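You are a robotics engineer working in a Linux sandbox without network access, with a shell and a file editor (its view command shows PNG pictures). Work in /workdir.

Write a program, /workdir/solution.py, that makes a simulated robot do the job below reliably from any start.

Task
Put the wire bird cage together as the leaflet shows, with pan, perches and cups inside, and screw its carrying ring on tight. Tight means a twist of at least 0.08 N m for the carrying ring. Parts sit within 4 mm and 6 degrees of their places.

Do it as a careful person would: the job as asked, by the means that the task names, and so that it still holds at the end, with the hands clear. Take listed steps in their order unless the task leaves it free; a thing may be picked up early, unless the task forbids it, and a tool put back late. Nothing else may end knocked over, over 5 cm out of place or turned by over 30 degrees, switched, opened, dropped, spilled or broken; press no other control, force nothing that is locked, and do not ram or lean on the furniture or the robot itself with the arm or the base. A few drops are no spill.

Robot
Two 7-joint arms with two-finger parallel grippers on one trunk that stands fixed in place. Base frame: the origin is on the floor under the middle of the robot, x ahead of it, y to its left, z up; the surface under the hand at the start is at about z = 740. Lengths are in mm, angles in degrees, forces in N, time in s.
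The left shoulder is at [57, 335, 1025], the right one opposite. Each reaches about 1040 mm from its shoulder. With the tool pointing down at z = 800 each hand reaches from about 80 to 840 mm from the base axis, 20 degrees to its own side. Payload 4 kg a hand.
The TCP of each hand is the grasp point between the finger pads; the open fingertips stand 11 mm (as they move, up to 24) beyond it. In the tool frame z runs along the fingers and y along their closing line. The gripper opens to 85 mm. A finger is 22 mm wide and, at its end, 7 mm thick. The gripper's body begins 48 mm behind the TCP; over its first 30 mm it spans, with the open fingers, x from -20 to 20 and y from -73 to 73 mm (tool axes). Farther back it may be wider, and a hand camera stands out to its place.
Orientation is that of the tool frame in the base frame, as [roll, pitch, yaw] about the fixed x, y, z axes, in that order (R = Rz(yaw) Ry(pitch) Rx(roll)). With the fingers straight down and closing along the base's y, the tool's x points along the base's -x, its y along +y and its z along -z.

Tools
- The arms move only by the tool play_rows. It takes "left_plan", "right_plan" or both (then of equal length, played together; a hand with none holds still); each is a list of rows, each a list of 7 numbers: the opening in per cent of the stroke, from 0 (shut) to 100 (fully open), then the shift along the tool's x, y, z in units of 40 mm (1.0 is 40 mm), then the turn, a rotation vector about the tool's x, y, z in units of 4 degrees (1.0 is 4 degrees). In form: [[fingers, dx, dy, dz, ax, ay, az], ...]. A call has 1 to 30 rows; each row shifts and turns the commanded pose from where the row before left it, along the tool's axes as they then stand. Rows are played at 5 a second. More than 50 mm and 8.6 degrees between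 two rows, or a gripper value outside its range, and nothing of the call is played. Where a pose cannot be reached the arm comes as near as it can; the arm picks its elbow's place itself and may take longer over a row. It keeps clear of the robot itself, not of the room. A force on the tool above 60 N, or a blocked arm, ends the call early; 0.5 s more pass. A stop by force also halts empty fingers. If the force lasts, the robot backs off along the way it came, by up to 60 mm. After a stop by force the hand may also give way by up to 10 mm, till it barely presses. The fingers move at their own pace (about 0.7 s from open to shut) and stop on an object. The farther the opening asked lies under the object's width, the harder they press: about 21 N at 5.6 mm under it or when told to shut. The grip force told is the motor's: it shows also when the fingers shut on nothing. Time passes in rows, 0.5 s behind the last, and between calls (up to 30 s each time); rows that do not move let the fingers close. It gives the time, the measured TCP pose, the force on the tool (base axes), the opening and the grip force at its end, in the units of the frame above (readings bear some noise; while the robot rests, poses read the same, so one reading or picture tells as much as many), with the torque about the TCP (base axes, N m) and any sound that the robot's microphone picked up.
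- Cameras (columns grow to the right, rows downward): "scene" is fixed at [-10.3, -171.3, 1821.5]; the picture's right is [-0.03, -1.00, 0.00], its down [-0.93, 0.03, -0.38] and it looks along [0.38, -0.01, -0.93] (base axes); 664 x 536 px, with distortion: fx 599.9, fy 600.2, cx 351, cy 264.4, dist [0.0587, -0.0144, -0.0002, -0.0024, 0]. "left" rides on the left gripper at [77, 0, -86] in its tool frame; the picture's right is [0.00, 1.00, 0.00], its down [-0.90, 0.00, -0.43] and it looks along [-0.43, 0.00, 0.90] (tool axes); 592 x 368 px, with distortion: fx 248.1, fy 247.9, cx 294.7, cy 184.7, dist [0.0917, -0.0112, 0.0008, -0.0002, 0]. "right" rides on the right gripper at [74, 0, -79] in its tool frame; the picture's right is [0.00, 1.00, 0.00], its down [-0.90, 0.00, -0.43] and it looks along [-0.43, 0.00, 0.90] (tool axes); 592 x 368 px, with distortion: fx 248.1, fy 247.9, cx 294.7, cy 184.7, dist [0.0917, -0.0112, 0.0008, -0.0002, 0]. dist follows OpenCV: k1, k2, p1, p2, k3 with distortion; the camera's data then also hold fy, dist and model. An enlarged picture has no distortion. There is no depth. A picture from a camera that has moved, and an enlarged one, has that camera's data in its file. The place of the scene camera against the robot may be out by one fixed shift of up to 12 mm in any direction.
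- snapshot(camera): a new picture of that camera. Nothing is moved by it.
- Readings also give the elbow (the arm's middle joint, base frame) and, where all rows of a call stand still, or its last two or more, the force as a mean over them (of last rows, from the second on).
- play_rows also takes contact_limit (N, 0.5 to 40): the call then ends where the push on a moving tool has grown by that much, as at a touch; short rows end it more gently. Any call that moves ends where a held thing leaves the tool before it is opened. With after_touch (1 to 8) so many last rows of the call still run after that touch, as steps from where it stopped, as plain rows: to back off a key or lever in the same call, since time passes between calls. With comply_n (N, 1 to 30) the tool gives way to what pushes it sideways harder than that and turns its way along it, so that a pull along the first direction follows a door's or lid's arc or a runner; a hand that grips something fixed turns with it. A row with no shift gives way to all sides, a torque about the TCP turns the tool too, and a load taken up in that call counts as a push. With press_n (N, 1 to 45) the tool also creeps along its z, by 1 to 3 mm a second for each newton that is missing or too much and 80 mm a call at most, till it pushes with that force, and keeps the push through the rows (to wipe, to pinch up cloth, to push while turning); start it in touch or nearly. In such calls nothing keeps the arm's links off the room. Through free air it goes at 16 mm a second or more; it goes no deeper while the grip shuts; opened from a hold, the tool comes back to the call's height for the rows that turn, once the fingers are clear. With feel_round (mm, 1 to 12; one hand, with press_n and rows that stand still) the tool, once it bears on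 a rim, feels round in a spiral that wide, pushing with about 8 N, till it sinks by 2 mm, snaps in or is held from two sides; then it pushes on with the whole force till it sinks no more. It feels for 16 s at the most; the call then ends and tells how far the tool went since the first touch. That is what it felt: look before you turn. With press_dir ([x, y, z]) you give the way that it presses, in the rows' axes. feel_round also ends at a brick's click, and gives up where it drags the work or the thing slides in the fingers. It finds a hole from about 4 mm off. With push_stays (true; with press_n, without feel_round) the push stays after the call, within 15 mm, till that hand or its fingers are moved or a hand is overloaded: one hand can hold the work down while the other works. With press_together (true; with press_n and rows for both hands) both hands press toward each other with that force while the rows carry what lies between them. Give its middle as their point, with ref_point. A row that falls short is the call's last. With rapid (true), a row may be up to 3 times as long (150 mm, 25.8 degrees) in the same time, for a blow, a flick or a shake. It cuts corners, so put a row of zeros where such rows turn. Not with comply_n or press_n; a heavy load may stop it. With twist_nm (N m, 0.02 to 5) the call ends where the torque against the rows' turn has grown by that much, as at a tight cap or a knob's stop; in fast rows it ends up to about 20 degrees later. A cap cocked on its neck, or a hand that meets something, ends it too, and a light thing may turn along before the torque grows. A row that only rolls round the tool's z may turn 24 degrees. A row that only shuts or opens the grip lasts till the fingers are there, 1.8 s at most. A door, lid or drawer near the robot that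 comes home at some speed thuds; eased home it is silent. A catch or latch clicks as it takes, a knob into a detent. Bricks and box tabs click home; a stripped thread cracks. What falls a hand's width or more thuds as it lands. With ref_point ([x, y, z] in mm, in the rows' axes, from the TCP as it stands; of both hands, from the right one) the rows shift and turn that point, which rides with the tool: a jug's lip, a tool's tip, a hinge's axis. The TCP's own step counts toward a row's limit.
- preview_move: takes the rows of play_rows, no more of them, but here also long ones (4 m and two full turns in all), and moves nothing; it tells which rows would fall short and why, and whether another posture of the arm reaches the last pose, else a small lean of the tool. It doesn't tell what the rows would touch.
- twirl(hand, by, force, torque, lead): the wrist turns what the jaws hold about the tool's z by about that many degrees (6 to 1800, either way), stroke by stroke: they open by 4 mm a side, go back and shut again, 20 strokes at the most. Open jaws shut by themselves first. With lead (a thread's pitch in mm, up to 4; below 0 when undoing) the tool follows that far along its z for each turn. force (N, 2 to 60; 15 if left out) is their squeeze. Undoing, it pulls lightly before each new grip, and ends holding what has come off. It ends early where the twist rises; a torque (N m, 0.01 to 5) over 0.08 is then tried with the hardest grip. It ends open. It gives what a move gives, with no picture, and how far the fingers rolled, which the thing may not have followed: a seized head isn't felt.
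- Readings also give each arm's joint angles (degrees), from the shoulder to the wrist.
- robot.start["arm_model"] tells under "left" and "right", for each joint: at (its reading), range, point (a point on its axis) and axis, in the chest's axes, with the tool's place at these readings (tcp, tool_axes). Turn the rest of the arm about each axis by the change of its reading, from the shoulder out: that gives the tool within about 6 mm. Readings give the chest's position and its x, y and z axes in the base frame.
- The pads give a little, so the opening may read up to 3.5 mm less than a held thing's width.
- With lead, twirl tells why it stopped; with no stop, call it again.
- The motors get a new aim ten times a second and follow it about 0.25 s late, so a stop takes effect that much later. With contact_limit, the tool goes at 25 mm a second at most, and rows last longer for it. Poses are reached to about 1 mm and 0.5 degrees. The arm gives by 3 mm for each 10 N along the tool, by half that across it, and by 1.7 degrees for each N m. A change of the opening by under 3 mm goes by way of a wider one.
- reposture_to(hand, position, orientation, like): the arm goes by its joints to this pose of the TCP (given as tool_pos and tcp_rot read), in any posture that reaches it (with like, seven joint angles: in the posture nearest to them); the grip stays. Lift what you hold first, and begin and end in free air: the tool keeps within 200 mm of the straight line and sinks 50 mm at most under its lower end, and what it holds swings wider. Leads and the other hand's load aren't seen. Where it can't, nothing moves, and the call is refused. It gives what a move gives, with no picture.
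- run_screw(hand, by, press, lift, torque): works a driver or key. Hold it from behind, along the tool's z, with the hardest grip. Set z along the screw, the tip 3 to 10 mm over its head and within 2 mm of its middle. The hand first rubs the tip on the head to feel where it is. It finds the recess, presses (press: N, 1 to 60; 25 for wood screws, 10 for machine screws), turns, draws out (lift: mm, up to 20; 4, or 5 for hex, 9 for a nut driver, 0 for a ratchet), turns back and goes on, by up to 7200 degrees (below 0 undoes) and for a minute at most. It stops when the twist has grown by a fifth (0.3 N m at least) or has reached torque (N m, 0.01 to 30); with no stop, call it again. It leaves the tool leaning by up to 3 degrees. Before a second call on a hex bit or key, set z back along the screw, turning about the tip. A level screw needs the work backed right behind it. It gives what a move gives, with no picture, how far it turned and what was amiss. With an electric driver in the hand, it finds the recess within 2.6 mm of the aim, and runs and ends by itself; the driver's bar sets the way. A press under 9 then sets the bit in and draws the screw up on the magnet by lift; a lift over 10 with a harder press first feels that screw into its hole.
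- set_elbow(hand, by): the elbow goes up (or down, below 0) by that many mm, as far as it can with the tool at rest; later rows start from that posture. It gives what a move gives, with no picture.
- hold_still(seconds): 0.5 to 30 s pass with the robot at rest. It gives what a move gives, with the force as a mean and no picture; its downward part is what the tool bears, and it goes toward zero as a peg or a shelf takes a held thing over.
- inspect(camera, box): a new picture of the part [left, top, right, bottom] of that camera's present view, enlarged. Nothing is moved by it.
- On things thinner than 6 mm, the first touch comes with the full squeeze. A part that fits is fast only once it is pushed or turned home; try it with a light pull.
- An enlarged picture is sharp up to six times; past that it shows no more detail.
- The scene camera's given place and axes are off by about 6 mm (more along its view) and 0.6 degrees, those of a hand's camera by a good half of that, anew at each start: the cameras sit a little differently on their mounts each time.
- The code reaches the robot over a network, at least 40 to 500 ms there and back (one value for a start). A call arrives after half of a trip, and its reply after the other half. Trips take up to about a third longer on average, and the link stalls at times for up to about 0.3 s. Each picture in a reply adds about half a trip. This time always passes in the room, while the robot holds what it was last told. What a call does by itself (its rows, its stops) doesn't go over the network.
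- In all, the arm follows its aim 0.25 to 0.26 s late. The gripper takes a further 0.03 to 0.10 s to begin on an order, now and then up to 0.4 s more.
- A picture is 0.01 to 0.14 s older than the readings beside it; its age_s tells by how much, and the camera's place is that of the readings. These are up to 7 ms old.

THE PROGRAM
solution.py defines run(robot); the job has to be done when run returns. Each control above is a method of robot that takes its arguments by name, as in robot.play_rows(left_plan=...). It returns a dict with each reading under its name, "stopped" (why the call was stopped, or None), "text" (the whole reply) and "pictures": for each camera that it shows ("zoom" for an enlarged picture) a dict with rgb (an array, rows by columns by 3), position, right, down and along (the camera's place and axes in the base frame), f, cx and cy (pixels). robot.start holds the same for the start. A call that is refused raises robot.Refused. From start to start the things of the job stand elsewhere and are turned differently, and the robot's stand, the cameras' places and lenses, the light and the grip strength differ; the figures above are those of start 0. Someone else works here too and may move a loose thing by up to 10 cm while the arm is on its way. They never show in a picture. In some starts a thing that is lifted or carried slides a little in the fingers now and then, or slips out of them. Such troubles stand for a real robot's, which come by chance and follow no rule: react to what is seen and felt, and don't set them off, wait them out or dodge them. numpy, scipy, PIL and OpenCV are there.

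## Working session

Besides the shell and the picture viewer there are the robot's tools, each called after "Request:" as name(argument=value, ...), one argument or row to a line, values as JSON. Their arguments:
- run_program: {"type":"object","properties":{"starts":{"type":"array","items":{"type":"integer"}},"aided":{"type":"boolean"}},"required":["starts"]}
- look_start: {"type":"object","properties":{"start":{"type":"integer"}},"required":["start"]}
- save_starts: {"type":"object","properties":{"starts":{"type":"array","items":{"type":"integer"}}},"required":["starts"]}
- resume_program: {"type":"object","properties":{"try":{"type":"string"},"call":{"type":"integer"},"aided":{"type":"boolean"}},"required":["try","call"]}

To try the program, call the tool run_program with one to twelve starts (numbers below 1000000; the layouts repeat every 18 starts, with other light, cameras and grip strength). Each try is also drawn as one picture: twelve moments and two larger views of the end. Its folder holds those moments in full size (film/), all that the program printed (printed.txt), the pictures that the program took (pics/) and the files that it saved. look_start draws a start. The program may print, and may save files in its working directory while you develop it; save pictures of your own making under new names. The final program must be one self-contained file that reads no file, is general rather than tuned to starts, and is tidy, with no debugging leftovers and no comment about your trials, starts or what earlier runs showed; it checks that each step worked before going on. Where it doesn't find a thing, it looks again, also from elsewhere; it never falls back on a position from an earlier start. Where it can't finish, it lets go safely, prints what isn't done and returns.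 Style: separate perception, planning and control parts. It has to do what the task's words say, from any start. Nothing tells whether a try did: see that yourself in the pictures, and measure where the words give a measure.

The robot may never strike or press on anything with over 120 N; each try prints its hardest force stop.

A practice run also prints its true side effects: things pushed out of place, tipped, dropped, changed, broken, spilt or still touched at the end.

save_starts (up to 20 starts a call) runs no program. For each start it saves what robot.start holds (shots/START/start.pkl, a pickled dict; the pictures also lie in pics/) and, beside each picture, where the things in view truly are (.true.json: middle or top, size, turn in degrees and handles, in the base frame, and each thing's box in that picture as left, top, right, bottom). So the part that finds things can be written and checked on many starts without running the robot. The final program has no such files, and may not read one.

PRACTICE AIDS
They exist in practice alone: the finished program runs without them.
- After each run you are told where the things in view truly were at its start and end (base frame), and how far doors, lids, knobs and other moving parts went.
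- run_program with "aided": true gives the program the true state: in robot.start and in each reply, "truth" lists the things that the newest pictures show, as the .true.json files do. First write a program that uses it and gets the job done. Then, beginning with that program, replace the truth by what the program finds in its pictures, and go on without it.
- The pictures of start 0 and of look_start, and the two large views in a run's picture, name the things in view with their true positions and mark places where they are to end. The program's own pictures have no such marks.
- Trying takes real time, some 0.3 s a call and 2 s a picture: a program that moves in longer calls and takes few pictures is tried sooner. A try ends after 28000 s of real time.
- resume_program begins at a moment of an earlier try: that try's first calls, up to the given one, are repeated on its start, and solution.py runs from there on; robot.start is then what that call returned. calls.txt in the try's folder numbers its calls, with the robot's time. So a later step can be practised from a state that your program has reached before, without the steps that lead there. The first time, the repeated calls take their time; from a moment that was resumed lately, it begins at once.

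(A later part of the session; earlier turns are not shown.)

```bash
cd /workdir; cat src/i_job.py
```

```text
# ----------------------------------------------------------------------------
# Control: taking parts and setting them into the cage
# ----------------------------------------------------------------------------

TIGHT = 0.2     # N m, well over the twist that is asked for


class Handler:
    """Carries out one plan. `origin` is a pose at which the part can be put down again."""

    def __init__(self, cell, plan):
        self.cell, self.plan, self.origin, self.setbacks = cell, plan, plan.part.pose @ plan.stance, 0
        self.arm, self.part, self.recipe = plan.arm, plan.part, plan.recipe

    def pick(self):
        """Takes the part from where it rests, or from the other hand."""
        cell, arm, part, grip = self.cell, self.arm, self.part, self.plan.grip
        part.pose, arm.clear_opening = part.pose @ self.plan.stance, grip.opening
        cell.travel(arm, standoff(arm, grip, part.pose @ grip.pose), opening=grip.opening)
        cell.refine(arm, part)
        goal = part.pose @ grip.pose
        arm.aim = arm.pose
        arm.play(stride(arm.pose, goal @ shift(z=-POISE), step=25), grip.opening, comply_n=STIFF)
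        arm.nudge(goal @ shift(z=-POISE), [(0, 0, 15)], min(1.5, (grip.opening - grip.width) / 6))
        if arm.feel(goal[:3, 3] - arm.pose[:3, 3], 4) and apart(arm.pose, goal)[0] > 6:
            raise Lost(part, "cannot be got at")
        if carry(goal, [0, 0, fingertip(grip.width)])[2] < lowest(part.shape, part.pose) + 2 and lean(part.pose) > 45:
            arm.press(2.5, [arm.aim] * 5)
        arm.grasp(part, grip.width)

    def look_at_load(self):
        arm = self.arm
        view = arm.look(carry(arm.held, self.part.shape.corners), 15)
        with contextlib.suppress(Trouble):
            self.cell.find_load(arm, [view], leeway((1.5, 0.7, 1.5, 1, 2, 1), inverse(arm.grip)))

    def offer(self):
        """Holds the part out for the other hand."""
        self.look_at_load()
        self.cell.travel(self.arm, self.plan.stage @ inverse(self.arm.grip))
        self.part.pose = self.arm.held

    def let_go(self):
        arm = self.arm
        arm.release(self.plan.grip.opening)
        arm.slide(-STANDOFF * arm.pose[:3, 2])

    def put_down(self, pose):
        """Lowers the part till it stands at about that pose, and lets go."""
        arm = self.arm
        self.cell.travel(arm, shift(z=45) @ pose @ inverse(arm.grip))
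        self.look_at_load()
        arm.nudge(shift(z=28) @ pose @ inverse(arm.grip), carry(arm.grip, self.recipe.spots), 1)
        if not arm.feel(-Z * 40, 2.5):
            raise Trouble(f"the {self.part.name} finds nothing to stand on")
        if self.part.shape.fittings and arm.held[2, 3] > pose[2, 3] + 15:
            arm.press(4, [arm.aim] * 3, feel_round=4)
        arm.press(2.5, [arm.aim] * 4)
        self.part.pose = arm.held
        self.let_go()

    def seat_pose(self):
        return self.cell.base.pose @ self.plan.seat

    def height(self):
        """Of the held part over its seat."""
        return self.arm.held[2, 3] - self.seat_pose()[2, 3]

    def line_up(self, height, tolerance):
        goal = shift(z=height) @ self.seat_pose() @ inverse(self.arm.grip)
        self.arm.nudge(goal, carry(self.arm.grip, self.recipe.spots), tolerance)

    def post_watcher(self, unlike=None):
        """Brings the other hand to where it sees the part enter, if it can from well beside the direction `unlike`."""
        arm, place = self.arm, self.seat_pose()
        facing, entry = heading(place[:3, 0]), place @ shift(z=self.recipe.entry + 5)

        def liking(outward):
            sameness = 0 if unlike is None else max(32 - angle_between(outward, unlike), 0) / 5
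            return (abs(wrapped(heading(outward) - facing, 180)) / 45 - 1.2) ** 2 + sameness

        elevations = (22, 28, 35) if self.part.shape is ROOF else (35, 42, 28, 20)
        self.cell.face(arm.other, entry[:3, 3], (350, 320, 390, 430), elevations, liking,
                       [arm.pose, place @ inverse(arm.grip)], carry(entry, self.recipe.spots))

    def measure(self):
        """Looks how the held part and the base lie."""
        cell, arm, shape = self.cell, self.arm, self.part.shape
        part_points, base_points = carry(arm.held, shape.corners), carry(cell.base.pose, BASE.corners)
        if self.recipe.watched:
            part_view = base_view = arm.other.look(np.vstack([part_points, base_points]))
        else:
            part_view, base_view = arm.look(part_points), arm.look(base_points)
        cell.find_load(arm, [part_view], leeway(self.recipe.slack, inverse(arm.grip)))
        cell.find_base([base_view], [(arm.held, shape)])

    def triangulate(self):
        """Measures the part against the base in close views from two sides."""
        cell, arm, watcher = self.cell, self.arm, self.arm.other
        entry = self.seat_pose() @ shift(z=self.recipe.entry)

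        def close_views():
            return [watcher.look([carry(arm.held, spot), carry(entry, spot)], 25) for spot in self.recipe.spots]

        views = close_views()
        with contextlib.suppress(NoWay):
            self.post_watcher(unlike=-(watcher.pose @ watcher.mount)[:3, 2])
            views += close_views()
        cell.find_load(arm, views, leeway((2, 2, 2, 0.6, 0.6, 0.6)))
        cell.find_base(views, [(arm.held, self.part.shape)])

    def lower(self):
        """Takes the lined-up part down to its seat. Returns whether it got there."""
        arm, entry, slides = self.arm, self.recipe.entry, self.part.shape.fittings is not None
        touched = arm.feel(-Z * (self.height() - (entry - 12 if slides else 1)), 3)
        if touched and self.recipe.watched and self.height() > entry - 4:
            say("felt at", to_twist(inverse(self.seat_pose()) @ arm.held))
            arm.press(4, [arm.aim] * 3, feel_round=3)
        if slides:
            if self.height() > entry - 5:
                return False
            arm.slide(-Z * (self.height() - 22))
            arm.feel(-Z * (self.height() - 2), 6)
        arm.press(4, [arm.aim] * 6)
        if 2.5 <= self.height() < 15:
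            self.measure()
        say("landed", to_twist(inverse(self.seat_pose()) @ arm.held), arm.force)
        return self.height() < 2.5

    def set_in(self):
        cell, arm, recipe, part = self.cell, self.arm, self.recipe, self.part
        clear = hover(recipe, self.plan.seat)
        ready = recipe.entry + 7 if recipe.watched else clear - 12
        for attempt in range(3):
            if attempt == 0 or recipe.peek:
                cell.travel(arm, shift(z=clear) @ self.seat_pose() @ inverse(arm.grip) @ shift(-recipe.peek))
            if attempt == 0 and recipe.watched:
                self.post_watcher()
            self.measure()
            if recipe.watched:
                if self.height() > clear - 20:
                    self.line_up(clear - 15, 1.2 if part.shape is PAN else 2)
                if part.shape is PAN:
                    arm.feel(Z * (ready - self.height()), 3)
                self.triangulate()
            self.line_up(ready, recipe.play)
            if self.lower():
                break
            say("stuck", to_twist(inverse(self.seat_pose()) @ arm.held))
            arm.slide(Z * (ready - self.height()))
        else:
            raise Trouble(f"the {part.name} does not go in")
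        part.seat, part.pose = self.plan.seat, self.seat_pose()
        arm.slide(1.5 * Z)
        arm.release(self.plan.grip.width + recipe.release)
        arm.slide(Z * max(cell.base.pose[2, 3] + POST_TOP + (60 if recipe.watched else 100) - arm.pose[2, 3], 45))

    def find_roof(self, more=()):
        """Corrects the cage's pose from the view of its roof."""
        arm, roof = self.arm, self.cell.one(ROOF)
        views = [arm.look(carry(roof.pose, ROOF.corners)), *more]
        fit = locate(views, ROOF, roof.pose, resting(roof.pose, 2, 1.5, 0.3, 0.7), [(arm.held, RING)])
        if fit.quality < GOOD_FIT:
            raise Lost(self.cell.base)
        self.cell.set_base(fit.pose @ inverse(roof.seat))

    def on_stud(self):
        offset = (inverse(self.seat_pose()) @ self.arm.held)[:3, 3]
        return self.part.shape is RING and np.hypot(*offset[:2]) < 5 and abs(offset[2]) < self.recipe.entry

    def onto_stud(self):
        """Sets the ring on the roof's stud, turned so that the wrist has a half turn in hand."""
        cell, arm = self.cell, self.arm
        self.plan.seat = min(self.recipe.places[0], key=lambda seat: max(
            abs(arm.reach.roll(cell.base.pose @ seat @ turn(Z, -angle) @ inverse(arm.grip))) for angle in (0, 90, 180)))
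        cell.travel(arm, shift(z=30) @ self.seat_pose() @ inverse(arm.grip))
        view = arm.look(carry(arm.held, RING.corners), 25)
        cell.find_load(arm, [view], leeway(self.recipe.slack, inverse(arm.grip)))
        self.find_roof([view])
        self.line_up(15, self.recipe.play)
        arm.feel(-Z * 14, 3)
        arm.press(5, [arm.aim] * 4)
        if self.height() > self.recipe.entry - 1.5:
            arm.press(4, [arm.aim] * 3, feel_round=2.5)
        if not self.on_stud():
            raise Trouble("the carrying ring does not go onto the stud")

    def turned(self, angles):
        """Tool poses that turn the ring inward by these angles."""
        return [self.arm.aim @ self.arm.grip @ turn(Z, -angle) @ inverse(self.arm.grip) for angle in angles]

    def half_turn(self):
        """Turns the ring on by half a turn, or till it is tight. Returns whether it is."""
        arm, begun = self.arm, heading(self.arm.held[:3, 0])
        for _ in range(12):
            left = 180 - (begun - heading(arm.held[:3, 0]) + 20) % 360 + 20
            if arm.moment[2] >= TIGHT or (left < 8 and arm.moment[2] < TIGHT / 2):
                break
            if arm.moment[2] >= TIGHT / 2 or arm.press(5, self.turned(np.arange(left, 0, -10)[::-1]), twist_nm=0.15):
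                arm.press(5, self.turned((1, 2, 2, 2)))
        say("stroke", round(self.height(), 2), arm.force, arm.moment, arm.gap)
        return arm.moment[2] >= TIGHT

    def screw_on(self):
        arm, ring = self.arm, self.part
        if not self.on_stud():
            self.onto_stud()
        start, strokes = self.height(), 0
        while not self.half_turn():
            strokes += 1
            if strokes > 5 and start - self.height() < 1:
                raise Trouble("the carrying ring does not take the thread")
            ring.pose = arm.held
            arm.release(50)
            if strokes > 24:
                raise Lost(ring, "does not get tight")
            arm.play(self.turned(range(-20, -181, -20)))
            arm.grasp(ring, self.plan.grip.width)
        ring.pose, ring.seat = arm.held, inverse(self.cell.base.pose) @ arm.held
        arm.release(40)
        arm.slide(Z * 70)


# ----------------------------------------------------------------------------
# The job
# ----------------------------------------------------------------------------

MOST_SETBACKS = 9


class Job:
    """Goes through the leaflet's steps, checks each part and starts over with it after a setback."""

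    def __init__(self, robot):
        self.cell = Cell(robot)
        self.scout, self.planner, self.handler = Scout(self.cell), Planner(self.cell), None

    def take(self, tasks):
        for _, part in tasks:
            if part.pose is None:
                self.scout.find(part)
        plan = self.planner.choose(tasks)
        self.handler = handler = Handler(self.cell, plan)
        handler.pick()
        if plan.seat is None or not handler.on_stud():
            plan.arm.slide(Z * LIFT)

    def hand_over(self):
        giver = self.handler
        giver.offer()
        plan = self.planner.takeover(giver.recipe, giver.part, giver.part.pose, giver.arm, giver.arm.pose)
        if not np.isfinite(plan.cost):
            raise NoWay(f"the other hand cannot take the {plan.part.name}")
        taker = Handler(self.cell, plan)
        taker.pick()
        self.handler, taker.origin = taker, self.planner.refuge(plan.part, plan.arm)
        giver.let_go()

    def deliver(self):
        handler, plan = self.handler, self.handler.plan
        if plan.part.shape is RING and plan.seat is not None:
            handler.screw_on()
        elif plan.seat is not None:
            handler.set_in()
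        elif plan.grip.aloft:
            self.hand_over()
        else:
            handler.put_down(plan.stage)

    def check(self):
        """Makes sure that the part which was just let go sits in its place."""
        cell, handler, part = self.cell, self.handler, self.handler.part
        arm = handler.arm.other if handler.recipe.watched else handler.arm
        corners = carry(part.pose, part.shape.corners)

        # Nothing but its weight holds the pan, so it has to be measured; the others are either in or out.
        spread, aside, enough = ((4, 0.5, 0.3, 2), 2.6, 0.75) if part.shape is PAN else ((1.5, 2, 1, 1), 3.8, FAIR_FIT)

        def sits(views):
            fit = locate(views, part.shape, part.pose, resting(part.pose, *spread), cell.obstacles(part))
            offset = fit.pose[:3, 3] - part.pose[:3, 3]
            say("check", part.name, round(fit.quality, 2), to_twist(inverse(part.pose) @ fit.pose))
            return (fit.quality >= enough and np.hypot(*offset[:2]) < aside and abs(offset[2]) < 5
                    and apart(fit.pose, part.pose)[1] < 5)

        views = [] if handler.recipe.watched else [arm.look(corners)]
        if part.shape is not RING:
            views.append(arm.look(np.vstack([corners, carry(cell.base.pose, BASE.corners)])))
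            cell.find_base(views[-1:])
        if not sits(views):
            close, wide = self.scout.study([corners, carry(cell.base.pose, BASE.corners)], 350)
            cell.find_base(wide)
            if not sits(close):
                part.seat = None
                raise Lost(part, "does not sit in its place")
        self.handler = None

    def recover(self):
        """Gets the hands clear. A part that keeps giving trouble is put down, to be taken in another way."""
        cell, handler = self.cell, self.handler
        for arm in sorted(cell.arms, key=lambda arm: arm.load is not None):
            if arm.load is None and arm.gap < arm.clear_opening - 2:
                arm.fingers(arm.clear_opening)
            cell.back_off(arm)
        if handler and handler.arm.load:
            handler.setbacks += 1
            if handler.setbacks > 2:
                self.planner.shun(handler.plan)
                handler.put_down(handler.origin)

    def advance(self, tasks):
        if self.cell.base.pose is None:
            self.scout.find(self.cell.base)
        elif self.handler and self.handler.arm.load:
            self.deliver()
        elif self.handler and self.handler.part.seat is not None:
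            self.check()
        else:
            self.handler = None
            self.take(tasks)

    def persist(self, action, finished):
        """Repeats an action till its aim is reached, recovering from what goes wrong."""
        setbacks, troubled = 0, False
        while not finished():
            try:
                if troubled:
                    troubled = False
                    self.recover()
                action()
            except Trouble as trouble:
                print(f"Setback: {trouble}.")
                setbacks, troubled = setbacks + 1, True
                if setbacks > MOST_SETBACKS:
                    raise
                if self.handler and not self.handler.arm.load and not isinstance(trouble, Lost):
                    self.planner.shun(self.handler.plan)

    def step(self, *recipes):
        def tasks():
            return [(recipe, part) for recipe in recipes for part in self.cell.all(recipe.shape) if part.seat is None]
        self.persist(lambda: self.advance(tasks()), lambda: not tasks() and self.handler is None)

    def assemble(self):
        cell = self.cell
        for arm in cell.arms:
            arm.calibrate()
        self.persist(self.scout.survey, lambda: self.scout.surveyed)
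        self.step(pan_recipe())
        self.step(wall_recipe(LONG_WALL, (0, 2)))
        self.step(*map(wall_recipe, (DOOR_WALL, RINGED_WALL), self.planner.ends()))
        self.step(perch_recipe())
        self.step(cup_recipe(cell.one(RINGED_WALL).seat))
        self.step(roof_recipe())
        self.step(ring_recipe())

    def stand_down(self):
        """Puts down what is still held and takes the hands away."""
        for arm in self.cell.arms:
            if arm.load:
                with contextlib.suppress(Trouble):
                    self.cell.back_off(arm)
                    self.handler.put_down(self.handler.origin)
            with contextlib.suppress(Trouble):
                self.cell.back_off(arm)
                self.cell.park(arm)


def run(robot):
    job = Job(robot)
    try:
        job.assemble()
    except Trouble as trouble:
        left = [thing.name for thing in job.cell.things if thing.seat is None and thing.shape not in (BASE, RACK, LEAFLET)]
        print(f"Giving up because {trouble}. Not fitted: {', '.join(left) or 'nothing, but the last check is open'}.")
    job.stand_down()
```

```bash
cd /workdir; cat src/f_control.py src/h_choosing.py
```

```text
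# ----------------------------------------------------------------------------
# Control: moving an arm, and looking through its camera
# ----------------------------------------------------------------------------

STIFF = 30.0    # rows that would give way only at this force run straighter than plain ones
PLAIN_POSTURE = [-20, 20, 0, 75, 0, 85, 0]


class Trouble(Exception):
    """A step did not go as planned."""


class NoWay(Trouble):
    """A hand cannot get to where it is wanted."""


class Lost(Trouble):
    """A thing is not where it was thought to be."""

    def __init__(self, thing, how="is not where it was"):
        super().__init__(f"the {thing.name} {how}")
        thing.leave()


@dataclass(eq=False)
class Thing:
    """`pose` is None while the thing is carried or lost; `seat` is its frame in the base's once it is fitted."""
    name: str
    shape: Shape
    pose: np.ndarray = None
    seat: np.ndarray = None
    last: np.ndarray = None

    def leave(self):
        """Keeps the pose only as the last one known."""
        if self.pose is not None:
            self.last, self.pose = self.pose, None


def camera_frame(picture):
    return frame(np.c_[picture["right"], picture["down"], picture["along"]], picture["position"])


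class Arm:
    """One arm with its gripper and camera. `load` is the held thing and `grip` its pose in the tool frame."""

    def __init__(self, robot, side):
        start = robot.start
        self.robot, self.side, self.other = robot, side, None
        self.reach = Reach(start["arm_model"][side], frame(np.array(start["chest axes"]).T, start["chest position"]))
        self.read(start)
        self.lens = start["pictures"][side]
        stated = inverse(self.pose) @ camera_frame(self.lens)
        self.mount = frame(Rotation.from_matrix(stated[:3, :3]).as_matrix(), stated[:3, 3])
        self.aim, self.opening, self.clear_opening = self.pose, FULL_GAP, 0.0
        self.load, self.grip, self.load_width = None, SAME, 0.0

    @property
    def held(self):
        """The pose of the load."""
        return self.pose @ self.grip

    def read(self, reply):
        def reading(name):
            return np.array(reply[f"{self.side}_{name}"], float)
        axes = Rotation.from_euler("xyz", reading("tcp_rot"), degrees=True).as_matrix()
        self.pose, self.elbow = frame(axes, reading("tool_pos")), reading("elbow")
        self.force, self.moment, self.gap = reading("wrist_force"), reading("moment"), float(reading("finger_gap"))
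        self.joints = reading("joint angles")

    def call(self, control, **arguments):
        try:
            reply = getattr(self.robot, control)(**arguments)
        except self.robot.Refused as refusal:
            raise Trouble(f"{control} was refused: {refusal}") from refusal
        for arm in (self, self.other):
            if f"{arm.side}_tool_pos" in reply:
                arm.read(reply)
        return reply

    def rows(self, poses):
        steps = (to_twist(inverse(a) @ b) / [40, 40, 40, 4, 4, 4] for a, b in zip([self.aim, *poses], poses))
        return [[100 * self.opening / FULL_GAP, *map(float, step)] for step in steps]

    def play(self, poses, opening=None, **options):
        """Moves through poses, one a row. Returns why the arm stopped early, or None."""
        self.opening = self.opening if opening is None else float(np.clip(opening, 0, FULL_GAP))
        rows, stopped = self.rows(poses), None
        while rows and not stopped:
            stopped = self.call("play_rows", **{f"{self.side}_plan": rows[:30]}, **options)["stopped"]
            rows = rows[30:]
        distance, angle = apart(self.pose, poses[-1])
        self.aim = self.pose if stopped or distance > 4 or angle > 1.5 else poses[-1]
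        for arm in (self, self.other):
            arm.mind_load(stopped or "")
        return stopped

    def mind_load(self, stopped):
        if self.load and (self.gap < 0.4 * self.load_width or f"{self.side} hand): the held thing left" in stopped):
            part, self.load = self.load, None
            part.pose = self.held
            raise Lost(part, "has slipped out of the fingers")

    def grasp(self, part, width):
        """Shuts the fingers on a part of that width."""
        self.fingers(0)
        if abs(self.gap - width) > np.clip(0.15 * width, 1.5, 3.6):
            raise Lost(part, "is not between the fingers")
        self.load, self.grip, self.load_width = part, inverse(self.pose) @ part.pose, self.gap
        part.leave()

    def release(self, opening):
        self.load = None
        self.fingers(opening)

    def path(self, legs):
        """Poses a row apart along legs of (end pose, whole turns)."""
        poses = [self.aim]
        for end, turns in legs:
            if turns or max(apart(poses[-1], end)) > 0.05:
                poses += stride(poses[-1], end, turns)
        return poses[1:] or poses

    def can_follow(self, path):
        """Whether the joints allow a path from the arm's present posture."""
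        rows = self.rows(path[::-1][::1 + len(path) // 30][::-1])
        return "short" not in self.call("preview_move", **{f"{self.side}_plan": rows})["text"]

    def follow(self, path, opening=None):
        """Moves along a path through free air, and raises the elbow where it has sunk on the way."""
        stopped = self.play(path, opening)
        distance, angle = apart(self.pose, path[-1])
        if stopped or distance > 12 or angle > 5:
            raise Trouble(f"the {self.side} hand ended {distance:.0f} mm and {angle:.0f} degrees short: {stopped}")
        sag = self.reach.joints(self.pose)[0][2] - self.elbow[2]
        if sag > 32:
            self.call("set_elbow", hand=self.side, by=float(sag - 14))

    @property
    def wound(self):
        """Whether the shoulder or the wrist has flipped over, which leaves its joints little range."""
        return abs(self.joints[2]) > 100 or self.joints[5] < 0

    def unwind(self, pose):
        """Goes by the joints to a pose in the arm's plain posture."""
        angles = Rotation.from_matrix(pose[:3, :3]).as_euler("xyz", degrees=True)
        self.call("reposture_to", hand=self.side, position=pose[:3, 3].tolist(), orientation=angles.tolist(),
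                  like=PLAIN_POSTURE)
        self.aim = self.pose
        self.mind_load("")

    def nudge(self, goal, points, tolerance):
        """Brings points of the tool frame over their places at `goal`, as near as the arm's finest steps allow."""
        for attempt in range(8):
            errors = carry(goal, points) - carry(self.pose, points)
            turned = apart(self.pose, goal)[1] > 0.8 or abs(errors - errors.mean(0))[:, :2].max() > 0.45
            aside = np.linalg.norm(errors[:, :2], axis=1).max()
            if not turned and aside < tolerance + 0.05 * attempt and abs(errors[:, 2].mean()) < 1:
                break
            self.aim = self.pose
            self.play(stride(self.pose, goal if turned else shift(*errors.mean(0)) @ self.pose), comply_n=STIFF)

    def slide(self, way, opening=None):
        """Moves straight by `way` at a moderate pace."""
        stopped = self.play(stride(self.aim, shift(*way) @ self.aim, step=25), opening, comply_n=STIFF)
        if stopped:
            raise Trouble(f"the {self.side} hand was stopped: {stopped}")

    def feel(self, way, force):
        """Moves straight by `way` until the push has grown by `force`. Returns whether it touched."""
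        shares = np.linspace(0, 1, 2 + int(np.linalg.norm(way) / 6))[1:]
        poses = between(self.aim, shift(*way) @ self.aim, shares)
        return self.play(poses, comply_n=STIFF, contact_limit=force) is not None

    def press(self, force, poses, **options):
        """Pushes straight down with `force` while going through poses."""
        downward = [float(part) for part in -self.pose[2, :3]]
        stopped = self.play(poses, press_n=force, press_dir=downward, **options)
        self.aim = self.pose
        return stopped

    def fingers(self, opening):
        self.play([self.aim], opening)

    def window(self, points, margin):
        """The box of the camera's picture that holds the points, enlarged six times at most."""
        local = carry(inverse(self.pose @ self.mount), points)
        flat = np.clip(local[:, :2] / np.maximum(local[:, 2:], 20), -1.5, 1.5)
        squared, (k1, k2) = (flat ** 2).sum(1, keepdims=True), self.lens["dist"][:2]
        pixels = flat * (1 + k1 * squared + k2 * squared ** 2) * self.lens["f"] + (self.lens["cx"], self.lens["cy"])
        border = margin * self.lens["f"] / max(local[:, 2].mean(), 20)
        size = np.array(self.lens["rgb"].shape[1::-1])
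        low, high = np.clip(pixels.min(0) - border, 0, size), np.clip(pixels.max(0) + border, 0, size)
        half = size / 2 * np.clip(((high - low) / size).max(), 1 / 6, 1)
        middle = np.clip((low + high) / 2, half, size - half)
        return [int(round(edge)) for edge in (*(middle - half), *(middle + half))]

    def look(self, points=None, margin=10):
        """An enlarged view of the points, or the camera's whole view."""
        window = [0, 0, *self.lens["rgb"].shape[1::-1]] if points is None else self.window(points, margin)
        picture = self.call("inspect", camera=self.side, box=window)["pictures"]["zoom"]
        hands = [(arm.pose, hand_shape(round(arm.gap))) for arm in (self, self.other)]
        return View(picture, self.pose @ self.mount, hands)

    def calibrate(self):
        """Finds how the camera sits on the hand from its view of the open fingers."""
        view = self.look(carry(self.pose, PADS.corners), 5)
        view.screens = []
        play = leeway((2, 2, 2, 0.35, 0.35, 0.35), self.mount)
        for offset in sorted(itertools.product((0, -5, 5), (1, -3, 5), (2, -4, 7, 12)), key=np.linalg.norm):
            fit = locate([view], PADS, self.pose @ shift(*offset), play)
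            if fit.quality > 0.85:
                self.mount = inverse(fit.pose) @ view.pose
                return True
        return False

    def skin(self, opening=None):
        """The outer points of the hand and its load, in the tool frame."""
        hand = hand_shape(round(self.gap if opening is None else opening)).skin
        return hand if self.load is None else np.vstack([hand, carry(self.grip, self.load.shape.skin)])

    def obstacles(self, pose=None):
        """The hand and its links, and then its load, as the other arm has to avoid them."""
        pose = self.pose if pose is None else pose
        elbow, wrist = self.reach.joints(pose, self.elbow - self.reach.shoulder)
        held = [] if self.load is None else [(pose @ self.grip, self.load.shape)]
        return [(pose, hand_shape(round(self.gap))), limb(elbow, wrist), limb(self.reach.shoulder, elbow), *held]



# ----------------------------------------------------------------------------
# Planning: which hand takes which part, and where to
# ----------------------------------------------------------------------------

STANDOFF, POISE, LIFT = 60.0, 28.0, 45.0


@dataclass
class Plan:
    """An arm takes a part, in a stance and with a grip, to a seat in the cage or else to a stage on the way."""
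    cost: float
    recipe: Recipe
    part: Thing
    arm: Arm = None
    stance: np.ndarray = None
    grip: Grip = None
    seat: np.ndarray = None
    stage: np.ndarray = None


def cost_of(plan):
    return plan.cost


def hover(recipe, seat):
    """The height over a seat at which a part is clear of the cage."""
    return max(POST_TOP - carry(seat, recipe.shape.corners)[:, 2].min(), recipe.entry) + 22


def standoff(arm, grip, pose):
    """Where a hand takes its last look at a part before it goes in to `pose`."""
    return min((pose @ shift(0, side * grip.aside, -STANDOFF) for side in (-1, 1)), key=arm.reach.strain)


class Planner:
    """Weighs the ways of taking parts by how easy they are on the arms and how much room they leave."""

    def __init__(self, cell):
        self.cell, self.shunned = cell, []

    def shun(self, plan):
        """Makes a way that has failed less attractive."""
        self.shunned.append((plan.part, plan.arm, plan.grip))

    def free_places(self, recipe):
        taken = [thing.seat for thing in self.cell.things if thing.seat is not None]
        return [place for place in recipe.places if all(apart(seat, place[0])[0] > 10 for seat in taken)]

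    def grip_effort(self, arm, grip, part, pose, more=()):
        """The effort of getting the fingers round a part that is at `pose`, with `more` obstacles about."""
        cell, tool = self.cell, pose @ grip.pose
        outside, lifted = standoff(arm, grip, tool), shift(z=LIFT + part.shape.radius / 3) @ tool
        effort = max(arm.reach.effort(tool), arm.reach.strain(outside), arm.reach.strain(lifted))
        if not np.isfinite(effort):
            return np.inf
        floor = min(lowest(part.shape, pose), cell.table + BOARD_TOP)
        mover = Mover(arm.reach, hand_shape(round(grip.opening)).skin, [*cell.obstacles(part), *more], floor)
        room, beyond = min(mover.room(tool @ shift(z=-back)) for back in (0, POISE)), mover.room(outside)
        crowding = 3 * np.exp(-room / 4) + 2 * np.exp(-beyond / 12) if min(room, beyond) > -0.5 else np.inf
        return grip.price + effort + crowding + 4 * abs(tool[2, 1]) + 1.5 * self.shunned.count((part, arm, grip))

    def seat_effort(self, arm, recipe, seat, grip):
        pose = self.cell.base.pose @ seat @ grip.pose
        return max(arm.reach.effort(shift(z=height) @ pose) for height in (0, hover(recipe, seat)))

    def ends(self):
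        """The ends that the door wall and the ringed wall may take: either, unless the cups are hard to reach at one."""
        def effort(quarter):
            cups = cup_recipe(wall_seat(quarter))
            return max(min(self.seat_effort(arm, cups, seat, cups.grips[0]) for arm in self.cell.arms for seat in place)
                       for place in cups.places)

        near, far = sorted((1, 3), key=effort)
        return [(1, 3), (1, 3)] if effort(far) < 0.4 else [(far,), (near,)]

    def seatings(self, recipe, part, pose, arms, more=()):
        """For each free place, the easiest plan that sets in a part which is at `pose`."""
        places, base = self.free_places(recipe), self.cell.base.pose
        best = [Plan(np.inf, recipe, part) for _ in places]
        for arm, grip in itertools.product(arms, recipe.grips):
            ends = [(self.seat_effort(arm, recipe, seat, grip), k, seat, arm.reach.roll(base @ seat @ grip.pose))
                    for k, place in enumerate(places) for seat in place]
            ends = [end for end in ends if np.isfinite(end[0])]
            for stance in recipe.stances if ends else ():
                tool = pose @ stance @ grip.pose
                start = self.grip_effort(arm, grip, part, pose @ stance, more) if lean(tool) > 125 else np.inf
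                for effort, k, seat, last_roll in ends:
                    cost = start + effort + abs(arm.reach.roll(tool) - last_roll) / 500
                    if cost < best[k].cost:
                        best[k] = Plan(cost, recipe, part, arm, stance, grip, seat)
        return best

    def stages(self, aloft):
        """Upright poses from which a part can be taken anew: in the air, or where there is a flat, free spot."""
        cell, pan = self.cell, self.cell.one(PAN)
        if aloft:
            spots = [(x, y, cell.table + z) for x in (380, 480) for y in (-200, 0, 200) for z in (120, 240)]
        else:
            spots = [*carry(pan.last, [(-50, 0, 0), (0, 0, 0), (50, 0, 0)]),
                     *carry(cell.rack.pose, [(93, y, BOARD_TOP) for y in (-80, 20, 110)])]
        return [level(*spot, yaw) for spot in spots for yaw in range(0, 360, 30)]

    def refuge(self, part, arm):
        """A free place at which an arm can put down a part that it was handed: for a wall, a slot of the rack."""
        cell = self.cell
        slots = [cell.rack.pose @ levelled(place) @ spin for place in RACK_PLACES[:4] for spin in spins(2)]
        others = [(pose, shape) for pose, shape in cell.obstacles(part) if shape is not RACK]
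        return min(slots if part.shape.fittings else self.stages(aloft=False),
                   key=lambda pose: min(arm.reach.effort(pose @ inverse(arm.grip)), 5)
                   + 9 * (clearance(carry(pose, part.shape.skin), others, -np.inf) < 10))

    def stagings(self, recipe, part, pose, arms, holds, more=()):
        """Plans that bring a part from `pose` to a stage from which it can go on, the easier ones first."""
        cell, options = self.cell, []
        for arm, grip in itertools.product(arms, holds):
            efforts = [self.grip_effort(arm, grip, part, pose @ stance, more) for stance in recipe.stances]
            for stage in self.stages(grip.aloft) if np.isfinite(min(efforts)) else ():
                cost = min(efforts) + arm.reach.effort(stage @ grip.pose) + apart(pose, stage)[0] / 2000
                options.append(Plan(cost, recipe, part, arm, recipe.stances[np.argmin(efforts)], grip, stage=stage))
        for plan in sorted((plan for plan in options if np.isfinite(plan.cost)), key=cost_of):
            arm, stage, tool = plan.arm, plan.stage, plan.stage @ plan.grip.pose
            hand = Mover(arm.reach, hand_shape(round(plan.grip.opening)).skin, cell.obstacles(part), cell.table)
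            load = clearance(carry(stage, part.shape.skin), cell.obstacles(part), -np.inf)
            room = min(hand.room(tool), hand.room(tool @ shift(z=-STANDOFF)))
            if plan.grip.aloft and min(room, load) > 30:
                later = self.takeover(recipe, part, stage, arm, tool)
            elif not plan.grip.aloft and room > 6 and load > -3:
                later = min(self.seatings(recipe, part, stage, cell.arms), key=cost_of)
            else:
                continue
            plan.cost += later.cost + 3 * np.exp(-room / 12)
            if np.isfinite(plan.cost):
                yield plan

    def takeover(self, recipe, part, pose, giver, tool):
        """The easiest plan for the other hand to take a part that the giver holds at `pose` from the pose `tool`."""
        arms, more = [giver.other], giver.obstacles(tool)[:3]
        plan = min(self.seatings(recipe, part, pose, arms, more), key=cost_of)
        holds = [grip for grip in recipe.holds if not grip.aloft]
        return plan if np.isfinite(plan.cost) else next(self.stagings(recipe, part, pose, arms, holds, more), plan)

    def choose(self, tasks):
        """The easiest plan for one of a step's (recipe, part) pairs that leaves the other part an easy one."""
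        plans = {(i, k): plan for i, (recipe, part) in enumerate(tasks)
                 for k, plan in enumerate(self.seatings(recipe, part, part.pose, self.cell.arms))}

        def total(key):
            rest = (min(plan.cost, 20) for (i, k), plan in plans.items() if i != key[0] and k != key[1])
            return 1.1 * plans[key].cost + min(rest, default=0)

        plan = plans[min(plans, key=total)]
        if not np.isfinite(plan.cost):
            recipe, part = tasks[0]
            stagings = self.stagings(recipe, part, part.pose, self.cell.arms, recipe.holds)
            plan = min(itertools.islice(stagings, 10), key=cost_of, default=plan)
        if not np.isfinite(plan.cost):
            raise Lost(plan.part, "lies where no hand can take it to its place")
        return plan
```

```bash
cd /workdir; cat src/g_cell.py; cat dev/w.py; cat dev/build.sh
```

```text
# ----------------------------------------------------------------------------
# Control: both arms among the things on the table
# ----------------------------------------------------------------------------

KIT = [("leaflet", LEAFLET), ("base", BASE), ("rack", RACK), ("door wall", DOOR_WALL), ("ringed wall", RINGED_WALL),
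       *[("long wall", LONG_WALL)] * 2, *[("perch", PERCH)] * 2, ("roof", ROOF), ("pan", PAN), *[("cup", CUP)] * 2,
       ("carrying ring", RING)]
GOOD_FIT, FAIR_FIT = 0.6, 0.5     # the lesser one will do where there is little leeway


class Cell:
    """The arms and what is known of the things around them."""

    def __init__(self, robot):
        self.arms = left, right = Arm(robot, "left"), Arm(robot, "right")
        left.other, right.other = right, left
        self.table = 740.0
        self.things = [Thing(name, shape) for name, shape in KIT]
        self.base, self.rack = self.one(BASE), self.one(RACK)

    def all(self, *shapes):
        return [thing for thing in self.things if thing.shape in shapes]

    def one(self, shape):
        return self.all(shape)[0]

    def obstacles(self, but=None):
        return [(thing.pose, thing.shape) for thing in self.things if thing is not but and thing.pose is not None]

    def set_base(self, pose):
        self.base.pose = pose
        for thing in self.things:
            if thing.seat is not None:
                thing.pose = pose @ thing.seat

    def mover(self, arm, more=(), but=None, opening=None):
        return Mover(arm.reach, arm.skin(opening), self.obstacles(but) + list(more), self.table)

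    def attempt(self, arm, goals, opening=None):
        """Takes a hand to the first of the goals to which there is a free way. Returns whether there was one."""
        mover = self.mover(arm, arm.other.obstacles(), opening=opening)
        for goal in goals:
            for turns in mover.turns(arm.pose, goal, arm.elbow - arm.reach.shoulder, arm.joints[6]):
                legs = mover.way(arm.pose, goal, turns)
                if legs is not None and arm.can_follow(arm.path(legs)):
                    arm.follow(arm.path(legs), opening)
                    return True
        return False

    def travel(self, arm, *goals, opening=None):
        """Takes a hand to one of the goals. Where need be, the other hand makes room or the arm is unwound first."""
        idle = [] if arm.other.load else [arm.other]
        if idle and Mover(arm.reach, arm.skin(), arm.other.obstacles(), 0).room(goals[0]) < MARGIN:
            self.park(idle.pop())
        if arm.wound and not arm.load:
            self.park(arm)
        hindrances = [*idle, arm]
        while not self.attempt(arm, goals, opening):
            if not hindrances:
                raise NoWay(f"there is no free way for the {arm.side} hand")
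            self.park(hindrances.pop(0))

    def park(self, arm):
        """Moves a hand up and out to its own side, and leaves its arm in the plain posture."""
        side, height = np.sign(arm.reach.shoulder[1]), self.table + 400
        spots = [level(ahead, side * out, height, 180) @ DOWN for ahead, out in ((480, 500), (420, 600), (520, 400))]
        parked = max(apart(arm.pose, spots[0])) < 10 or self.attempt(arm, spots)
        if not parked and not self.attempt(arm, [shift(z=max(height - 50 - arm.pose[2, 3], 0)) @ arm.pose]):
            raise NoWay(f"the {arm.side} hand cannot make room")
        if arm.wound or not parked:
            arm.unwind(spots[0])

    def back_off(self, arm):
        """Lifts a hand straight out of whatever it is in or near."""
        mover = self.mover(arm, () if arm.load else arm.other.obstacles(), arm.load)
        least = 50 if arm.pose[2, 3] < self.table + 200 else 0
        height = next((height for height in range(least, 200, 20) if mover.room(shift(z=height) @ arm.pose) > 12), least)
        if height:
            arm.aim = arm.pose
            arm.slide(Z * height)

    def face(self, arm, target, distances, elevations, liking=lambda outward: 0, other_at=(), spots=()):
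        """Takes a hand to where its camera sees `target` and the `spots`.

        `liking` prices the direction from the target to the camera; `other_at` are poses that the other hand has to stay free to take.
        """
        options = []
        for distance, elevation, bearing in itertools.product(distances, elevations, range(0, 360, 12)):
            pose = gaze(arm.mount, target, bearing, elevation, distance)
            cost = (arm.reach.effort(pose) + liking(-(pose @ arm.mount)[:3, 2])
                    + 0.0005 * apart(arm.pose, pose)[0] + 0.003 * abs(arm.reach.roll(pose) - arm.joints[6])
                    + 0.02 * abs(elevation - elevations[0]) + 0.003 * abs(distance - distances[0]))
            if np.isfinite(cost):
                options.append((cost, pose))
        mover = self.mover(arm, [solid for pose in other_at for solid in arm.other.obstacles(pose)], opening=FULL_GAP)
        screens, points = arm.other.obstacles()[:3] if other_at else [], np.array([target, *spots])

        def serves(pose):
            eye = (pose @ arm.mount)[:3, 3]
            hidden = (shape.hides(carry(inverse(at), points), carry(inverse(at), eye)).any() for at, shape in screens)
            return mover.room(pose) > 35 and not any(hidden)

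        poses = []
        for _, pose in sorted(options, key=lambda option: option[0]):
            if len(poses) < 5 and all(np.linalg.norm((pose - other)[:3, 3]) > 100 for other in poses) and serves(pose):
                poses.append(pose)
        if not poses:
            raise NoWay(f"the {arm.side} hand has no place to look from")
        self.travel(arm, *poses, opening=FULL_GAP)

    def refine(self, arm, thing):
        """Takes a close look at a thing and corrects its pose."""
        view = arm.look(carry(thing.pose, thing.shape.corners), 14)
        fit = locate([view], thing.shape, thing.pose, roughly(thing.shape, thing.pose), self.obstacles(thing))
        if fit.quality < GOOD_FIT:
            raise Lost(thing)
        thing.pose = fit.pose

    def find_base(self, views, more=()):
        """Corrects the base's pose from views that show it."""
        for spread, enough in (((1.5, 1, 0.2, 0.6), FAIR_FIT), ((5, 1.5, 0.3, 2.5), GOOD_FIT)):
            fit = locate(views, BASE, self.base.pose, resting(self.base.pose, *spread),
                         [*self.obstacles(self.base), *more])
            if fit.quality >= enough:
                return self.set_base(fit.pose)
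        raise Lost(self.base)

    def find_load(self, arm, views, play):
        """Corrects how a part lies in the hand from views that show it."""
        for scale in (1, 3):
            fit = locate(views, arm.load.shape, arm.held, play * scale, self.obstacles(arm.load))
            if fit.quality >= GOOD_FIT:
                arm.grip = inverse(arm.pose) @ fit.pose
                return
        raise Trouble(f"the {arm.load.name} in the {arm.side} hand cannot be made out")


# ----------------------------------------------------------------------------
# Control: looking for things
# ----------------------------------------------------------------------------

TABLE_AREA, BACKGROUND = ((200, -800), (850, 500)), ((620, -500), (1000, 400))
STATIONS = [("left", 420, 280, 0), ("left", 570, 240, 33), ("right", 420, -140, 0), ("right", 550, -140, 33),
            ("right", 550, -560, 33), ("right", 420, -560, 0)]


class Scout:
    """Finds things with the cameras on the hands."""

    def __init__(self, cell):
        self.cell, self.surveyed = cell, False

    def heights(self):
        """Things rest on the table, on a board or on the base."""
        return self.cell.table - 3, self.cell.table + FLOOR_Z

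    def known(self, thing):
        """What else is in the pictures; the cage's parts go with the base."""
        return [(other.pose, other.shape) for other in self.cell.things if other is not thing and other.pose is not None
                and not (thing is self.cell.base and other.seat is not None)]

    def sweep(self):
        """Views of the whole table from above."""
        views = []
        for side, ahead, across, pitch in STATIONS:
            arm = next(arm for arm in self.cell.arms if arm.side == side)
            if arm.load is None:
                station = shift(ahead, across, self.cell.table + 350) @ turn(Y, -pitch) @ turn(Z, 180) @ DOWN
                self.cell.travel(arm, station, opening=FULL_GAP)
                views.append(arm.look())
        return views

    def study(self, groups, distance, facing=None):
        """For each group of points, close views from two sides, both askew to the direction `facing` if it is given."""
        middle, views = np.vstack(groups).mean(0), [[] for _ in groups]
        arms = sorted((arm for arm in self.cell.arms if arm.load is None),
                      key=lambda arm: np.linalg.norm(middle - arm.reach.shoulder))

        def liking(outward):
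            askew = 0 if facing is None else (abs(wrapped(heading(outward) - facing, 180)) / 40 - 1) ** 2
            return askew + sum(max(32 - angle_between(outward, view.eye - middle), 0) / 8 for view in views[0])

        for arm in np.repeat(arms, 2):
            if len(views[0]) < 2:
                with contextlib.suppress(NoWay):
                    self.cell.face(arm, middle, (distance, distance + 60, distance + 140), (58, 50, 66), liking)
                    for seen, points in zip(views, groups):
                        seen.append(arm.look(points, 25))
        if not views[0]:
            raise NoWay("no hand has a place to look from")
        return views

    def accept(self, thing, fit):
        if fit.quality >= GOOD_FIT:
            thing.pose = fit.pose
            if thing is self.cell.base:
                turned = thing.last is not None and fit.pose[:3, 0] @ thing.last[:3, 0] < 0
                self.cell.set_base(fit.pose @ turn(Z, 180 * turned))
        return thing.pose is not None

    def examine(self, thing, guess):
        """Looks closely whether a thing is near a guess."""
        shape, known = thing.shape, self.known(thing)
        facing = heading(guess[:3, 1]) if shape.fittings and lean(guess) < 45 else None
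        views = self.study([carry(guess, shape.corners)], 240 + shape.radius, facing)[0]
        middle = carry(guess, shape.middle)[:2]
        guesses = spot(views, shape, (middle - 25, middle + 25), self.heights(), known, 4)
        return self.accept(thing, recognise(views, shape, [guess, *guesses], known))

    def search(self, thing, views, area, tries):
        """Examines the likeliest places in the views, one after the other."""
        ruled_out = []
        for _ in range(tries):
            guess = spot(views, thing.shape, area, self.heights(), self.known(thing) + ruled_out)[0]
            if self.examine(thing, guess):
                return True
            ruled_out.append((guess, thing.shape))
        return False

    def find(self, thing):
        """Looks for a thing where it last was, then round about and then all over the table."""
        if thing.last is not None:
            middle = np.array([*carry(thing.last, thing.shape.middle)[:2], self.cell.table])
            around = middle + 170 * np.array([X, Y, -X, -Y])
            views = self.study([around], 400)[0]
            fit = recognise(views, thing.shape, [thing.last], self.known(thing))
            if fit.quality >= GOOD_FIT and self.examine(thing, fit.pose):
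                return
            if self.search(thing, views, (around.min(0)[:2], around.max(0)[:2]), 2):
                return
        if not self.search(thing, self.sweep(), TABLE_AREA, 4):
            raise Trouble(f"the {thing.name} cannot be found")

    def take_stock(self):
        """Looks which of the walls and perches are in their places in the rack."""
        cell = self.cell
        parts = cell.all(DOOR_WALL, RINGED_WALL, LONG_WALL, PERCH)
        for part, place in zip(parts, RACK_PLACES):
            part.pose = cell.rack.pose @ place
        groups = [carry(part.pose, part.shape.corners) for part in parts]
        for part, views in zip(parts, self.study(groups, 400, heading(cell.rack.pose[:3, 1]))):
            part.leave()
            self.accept(part, recognise(views, part.shape, [part.last], self.known(part)))

    def survey(self):
        """Finds the things on the table, the large ones first. What is missed here is looked for when it is needed."""
        cell, views = self.cell, self.sweep()
        for thing in cell.things:
            thing.pose = None
        for thing in cell.all(LEAFLET, BASE, RACK, ROOF, PAN):
            known, area = self.known(thing), BACKGROUND if thing.shape is LEAFLET else TABLE_AREA
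            guess = spot(views, thing.shape, area, self.heights(), known)[0]
            fit = recognise(views, thing.shape, [guess], known)
            if thing.shape is LEAFLET:
                thing.pose = guess
            elif not self.accept(thing, fit) and not self.search(thing, views, area, 2):
                self.find(thing)
            if thing is cell.base:
                cell.table = thing.pose[2, 3]
            if thing is cell.rack:
                self.take_stock()
        for thing in cell.things:
            if thing.pose is None and thing.shape is not PERCH:
                self.search(thing, views, TABLE_AREA, 3)
        self.surveyed = True
import traceback
_print, _run = print, run
def print(*a): _print(*a); log("!!", *a)
def say(*a): log("##", *a)
def _wrap(cls, name, after=None):
    inner = getattr(cls, name)
    def outer(self, *a, **k):
        log(f">> {name}", *[x.name if isinstance(x, Thing) else "" for x in a], f"cpu {time.process_time():.0f}")
        r = inner(self, *a, **k)
        if after: after(self, r, *a)
        return r
    setattr(cls, name, outer)
def _plan(self, p, *a):
    g = p.recipe.grips.index(p.grip) if p.grip in p.recipe.grips else "H%d" % p.recipe.holds.index(p.grip)
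    log(f"## plan {p.part.name} {p.arm.side} grip {g} cost {p.cost:.2f} from {pstr(p.part.pose)} to {pstr(p.seat if p.seat is not None else p.stage)}")
def _stock(self, r, *a):
    for t in self.cell.things: log("## thing", t.name, None if t.pose is None else pstr(t.pose))
def _checked(self, r, *a):
    log("## DONE call", _count["call"], "t", self.cell.arms[0].robot.last["time_s"], f"real {time.time() - _t0:.0f}")
_wrap(Planner, "choose", _plan); _wrap(Scout, "survey", _stock); _wrap(Job, "check", _checked)
_wrap(Arm, "calibrate", lambda self, r: log("## calibrated", r))
for c, n in ((Scout, "examine"), (Scout, "find"), (Scout, "search"), (Scout, "take_stock"), (Job, "recover"), (Job, "hand_over"), (Job, "stand_down"), (Handler, "pick"),
             (Handler, "set_in"), (Handler, "put_down"), (Handler, "lower"), (Handler, "screw_on")): _wrap(c, n)
_t0 = time.time()
def run(robot):
    try: _run(Spy(robot))
    except Exception:
        log("!!", traceback.format_exc()); _print("CRASH", traceback.format_exc()[-300:])
#!/bin/bash
# no args: the final program; with args: + dev hooks + given files
cd /workdir
if [ $# -eq 0 ]; then cat src/[a-z]_*.py > solution.py
else cat src/[a-z]_*.py dev/draw.py dev/hooks.py "$@" > solution.py; fi
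python3 -c "
import ast;ast.parse(open('solution.py').read())" && python3 -m pyflakes solution.py 2>/dev/null; wc -l solution.py
```

```bash
cd /workdir; ls runs/028_start74/ runs/028_start74/fits | head -150 | tr '\n' ' '; grep -n -E '^(>>|##|!!)' runs/028_start74/log.txt | sed -n 1,200p | cut -c1-200 | tail -90
```

```text
runs/028_start74/: calls.txt film film.png fits log.txt pics printed.txt solution.py views  runs/028_start74/fits: 000.pkl 000_PADS.jpg 001.pkl 001_PADS.jpg 002.pkl 002_LEAFLET.jpg 003.pkl 003_BASE.jpg 004.pkl 004_RACK.jpg 005.pkl 005_DOOR_WALL.jpg 006.pkl 006_DOOR_WALL.jpg 007.pkl 007_DOOR_WALL.jpg 008.pkl 008_?.jpg 009.pkl 009_?.jpg 010.pkl 010_RINGED_WALL.jpg 011.pkl 011_RINGED_WALL.jpg 012.pkl 012_RINGED_WALL.jpg 013.pkl 013_RINGED_WALL.jpg 014.pkl 014_?.jpg 015.pkl 015_?.jpg 016.pkl 016_LONG_WALL.jpg 017.pkl 017_LONG_WALL.jpg 018.pkl 018_LONG_WALL.jpg 019.pkl 019_?.jpg 020.pkl 020_?.jpg 021.pkl 021_LONG_WALL.jpg 022.pkl 022_LONG_WALL.jpg 023.pkl 023_LONG_WALL.jpg 024.pkl 024_LONG_WALL.jpg 025.pkl 025_?.jpg 026.pkl 026_?.jpg 027.pkl 027_PERCH.jpg 028.pkl 028_PERCH.jpg 029.pkl 029_ROOF.jpg 030.pkl 030_PAN.jpg 031.pkl 031_RINGED_WALL.jpg 032.pkl 032_RINGED_WALL.jpg 033.pkl 033_RINGED_WALL.jpg 034.pkl 034_RINGED_WALL.jpg 035.pkl 035_RINGED_WALL.jpg 036.pkl 036_RINGED_WALL.jpg 037.pkl 037_RINGED_WALL.jpg 038.pkl 038_?.jpg 039.pkl 039_?.jpg 040.pkl 040_CUP.jpg 041.pkl 041_CUP.jpg 042.pkl 042_CUP.jpg 043.pkl 043_CUP.jpg 044.pkl 044_CUP.jpg 045.pkl 045_CUP.jpg 046.pkl 046_CUP.jpg 047.pkl 047_CUP.jpg 048.pkl 048_CUP.jpg 049.pkl 049_CUP.jpg 050.pkl 050_RING.jpg 051.pkl 051_RING.jpg 052.pkl 052_RING.jpg 053.pkl 053_RING.jpg 054.pkl 054_RING.jpg 055.pkl 055_PAN.jpg 056.pkl 056_PAN.jpg 057.pkl 057_BASE.jpg 058.pkl 058_PAN.jpg 059.pkl 059_BASE.jpg 060.pkl 060_BASE.jpg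 061.pkl 061_PAN.jpg 062.pkl 062_LONG_WALL.jpg 063.pkl 063_LONG_WALL.jpg 064.pkl 064_LONG_WALL.jpg 065.pkl 065_LONG_WALL.jpg 066.pkl 066_LONG_WALL.jpg 067.pkl 067_?.jpg 068.pkl 068_?.jpg 268:>> check cpu 135
272:## check long wall 0.9 [-0.31 -0.1   0.44 -0.31 -0.08 -0.22]
273:## DONE call 135 t 254.7 real 623
274:>> choose  cpu 136
275:## plan long wall left grip 1 cost 0.98 from [497.4  293.73 752.8 ] yaw -88.05 lean 4.57 to [  0. -70.  14.] yaw 0.00 lean 0.00
276:>> pick cpu 136
285:>> set_in cpu 137
305:>> lower cpu 144
310:## landed [ 0.59  0.17  0.88 -0.23 -0.17 -0.03] [ 0.  -1.   2.7]
314:>> check cpu 144
318:## check long wall 0.78 [-1.2   0.59  0.48  0.26  0.15  0.06]
319:## DONE call 165 t 301.4 real 716
320:>> choose  cpu 145
321:## plan door wall left grip 0 cost 0.45 from [327.74 288.11 752.48] yaw -87.98 lean 4.47 to [100.  -0.  14.] yaw 90.00 lean 0.00
322:>> pick cpu 145
331:>> set_in cpu 146
349:>> lower cpu 152
354:## landed [-0.48  0.11 -0.13  0.09  0.57 -0.02] [1.5 0.2 4.8]
358:>> check cpu 152
362:## check door wall 0.88 [-0.25 -0.49  0.2  -0.13  0.   -0.1 ]
363:## DONE call 193 t 341.3 real 793
364:>> choose  cpu 152
365:## plan ringed wall left grip H0 cost 2.80 from [220.29  10.79 745.4 ] yaw 85.41 lean 90.08 to [ 380.   -200.    980.45] yaw 0.00 lean 0.00
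366:>> pick cpu 154
376:!! Setback: the ringed wall is not between the fingers.
377:>> recover cpu 156
380:>> find ringed wall cpu 156
394:>> examine ringed wall  cpu 160
410:>> choose  cpu 167
411:## plan ringed wall left grip H0 cost 2.77 from [219.99  11.93 745.14] yaw 85.44 lean 90.07 to [ 380.   -200.    980.45] yaw 0.00 lean 0.00
412:>> pick cpu 169
421:!! Setback: the ringed wall is not between the fingers.
422:>> recover cpu 169
425:>> find ringed wall cpu 169
437:>> examine ringed wall  cpu 173
453:>> choose  cpu 180
454:## plan ringed wall left grip H0 cost 2.78 from [220.35  12.48 745.18] yaw 85.51 lean 90.05 to [ 380.   -200.    980.45] yaw 0.00 lean 0.00
455:>> pick cpu 182
464:!! Setback: the ringed wall is not between the fingers.
465:>> recover cpu 182
468:>> find ringed wall cpu 182
480:>> examine ringed wall  cpu 185
496:>> choose  cpu 193
497:## plan ringed wall left grip H0 cost 2.83 from [220.33  12.04 745.67] yaw 85.50 lean 90.01 to [ 380.   -200.    980.45] yaw 0.00 lean 0.00
498:>> pick cpu 195
507:!! Setback: the ringed wall is not between the fingers.
508:>> recover cpu 195
511:>> find ringed wall cpu 195
523:>> examine ringed wall  cpu 199
539:>> choose  cpu 206
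540:## plan ringed wall left grip H0 cost 2.83 from [220.3   11.05 745.2 ] yaw 85.61 lean 90.04 to [ 380.   -200.    980.45] yaw 0.00 lean 0.00
541:>> pick cpu 207
550:!! Setback: the ringed wall is not between the fingers.
551:>> recover cpu 208
554:>> find ringed wall cpu 208
566:>> examine ringed wall  cpu 211
582:>> choose  cpu 218
583:## plan ringed wall left grip H0 cost 2.82 from [220.03  11.23 745.33] yaw 85.72 lean 90.03 to [ 380.   -200.    980.45] yaw 0.00 lean 0.00
584:>> pick cpu 220
593:!! Setback: the ringed wall is not between the fingers.
594:>> recover cpu 220
597:>> find ringed wall cpu 220
609:>> examine ringed wall  cpu 224
625:>> choose  cpu 231
626:## plan ringed wall left grip H0 cost 2.66 from [219.66  11.35 744.76] yaw 85.71 lean 90.21 to [ 380.   -200.    980.45] yaw 0.00 lean 0.00
627:>> pick cpu 232
637:!! Setback: the ringed wall is not between the fingers.
638:>> recover cpu 234
641:>> find ringed wall cpu 234
653:>> examine ringed wall  cpu 237
669:>> choose  cpu 244
670:## plan ringed wall left grip H0 cost 2.77 from [220.38   9.82 745.16] yaw 86.05 lean 90.04 to [ 380.   -200.    980.45] yaw 0.00 lean 0.00
671:>> pick cpu 245
680:!! Setback: the ringed wall is not between the fingers.
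681:>> recover cpu 246
684:>> find ringed wall cpu 246
696:>> examine ringed wall  cpu 248
712:>> choose  cpu 256
713:## plan ringed wall left grip H0 cost 2.80 from [220.89   8.71 745.45] yaw 86.06 lean 89.90 to [ 380.   -200.    980.45] yaw 0.00 lean 0.00
714:>> pick cpu 257
723:!! Setback: the ringed wall is not between the fingers.
724:>> recover cpu 259
727:>> find ringed wall cpu 259
739:>> examine ringed wall  cpu 262
755:>> choose  cpu 269
756:## plan ringed wall left grip H0 cost 2.81 from [220.     8.59 745.63] yaw 86.10 lean 90.04 to [ 380.   -200.    980.45] yaw 0.00 lean 0.00
757:>> pick cpu 270
767:!! Setback: the ringed wall is not between the fingers.
768:!! Giving up because the ringed wall is not between the fingers. Not fitted: ringed wall, perch, perch, roof, cup, cup, carrying ring.
769:>> stand_down cpu 271
```

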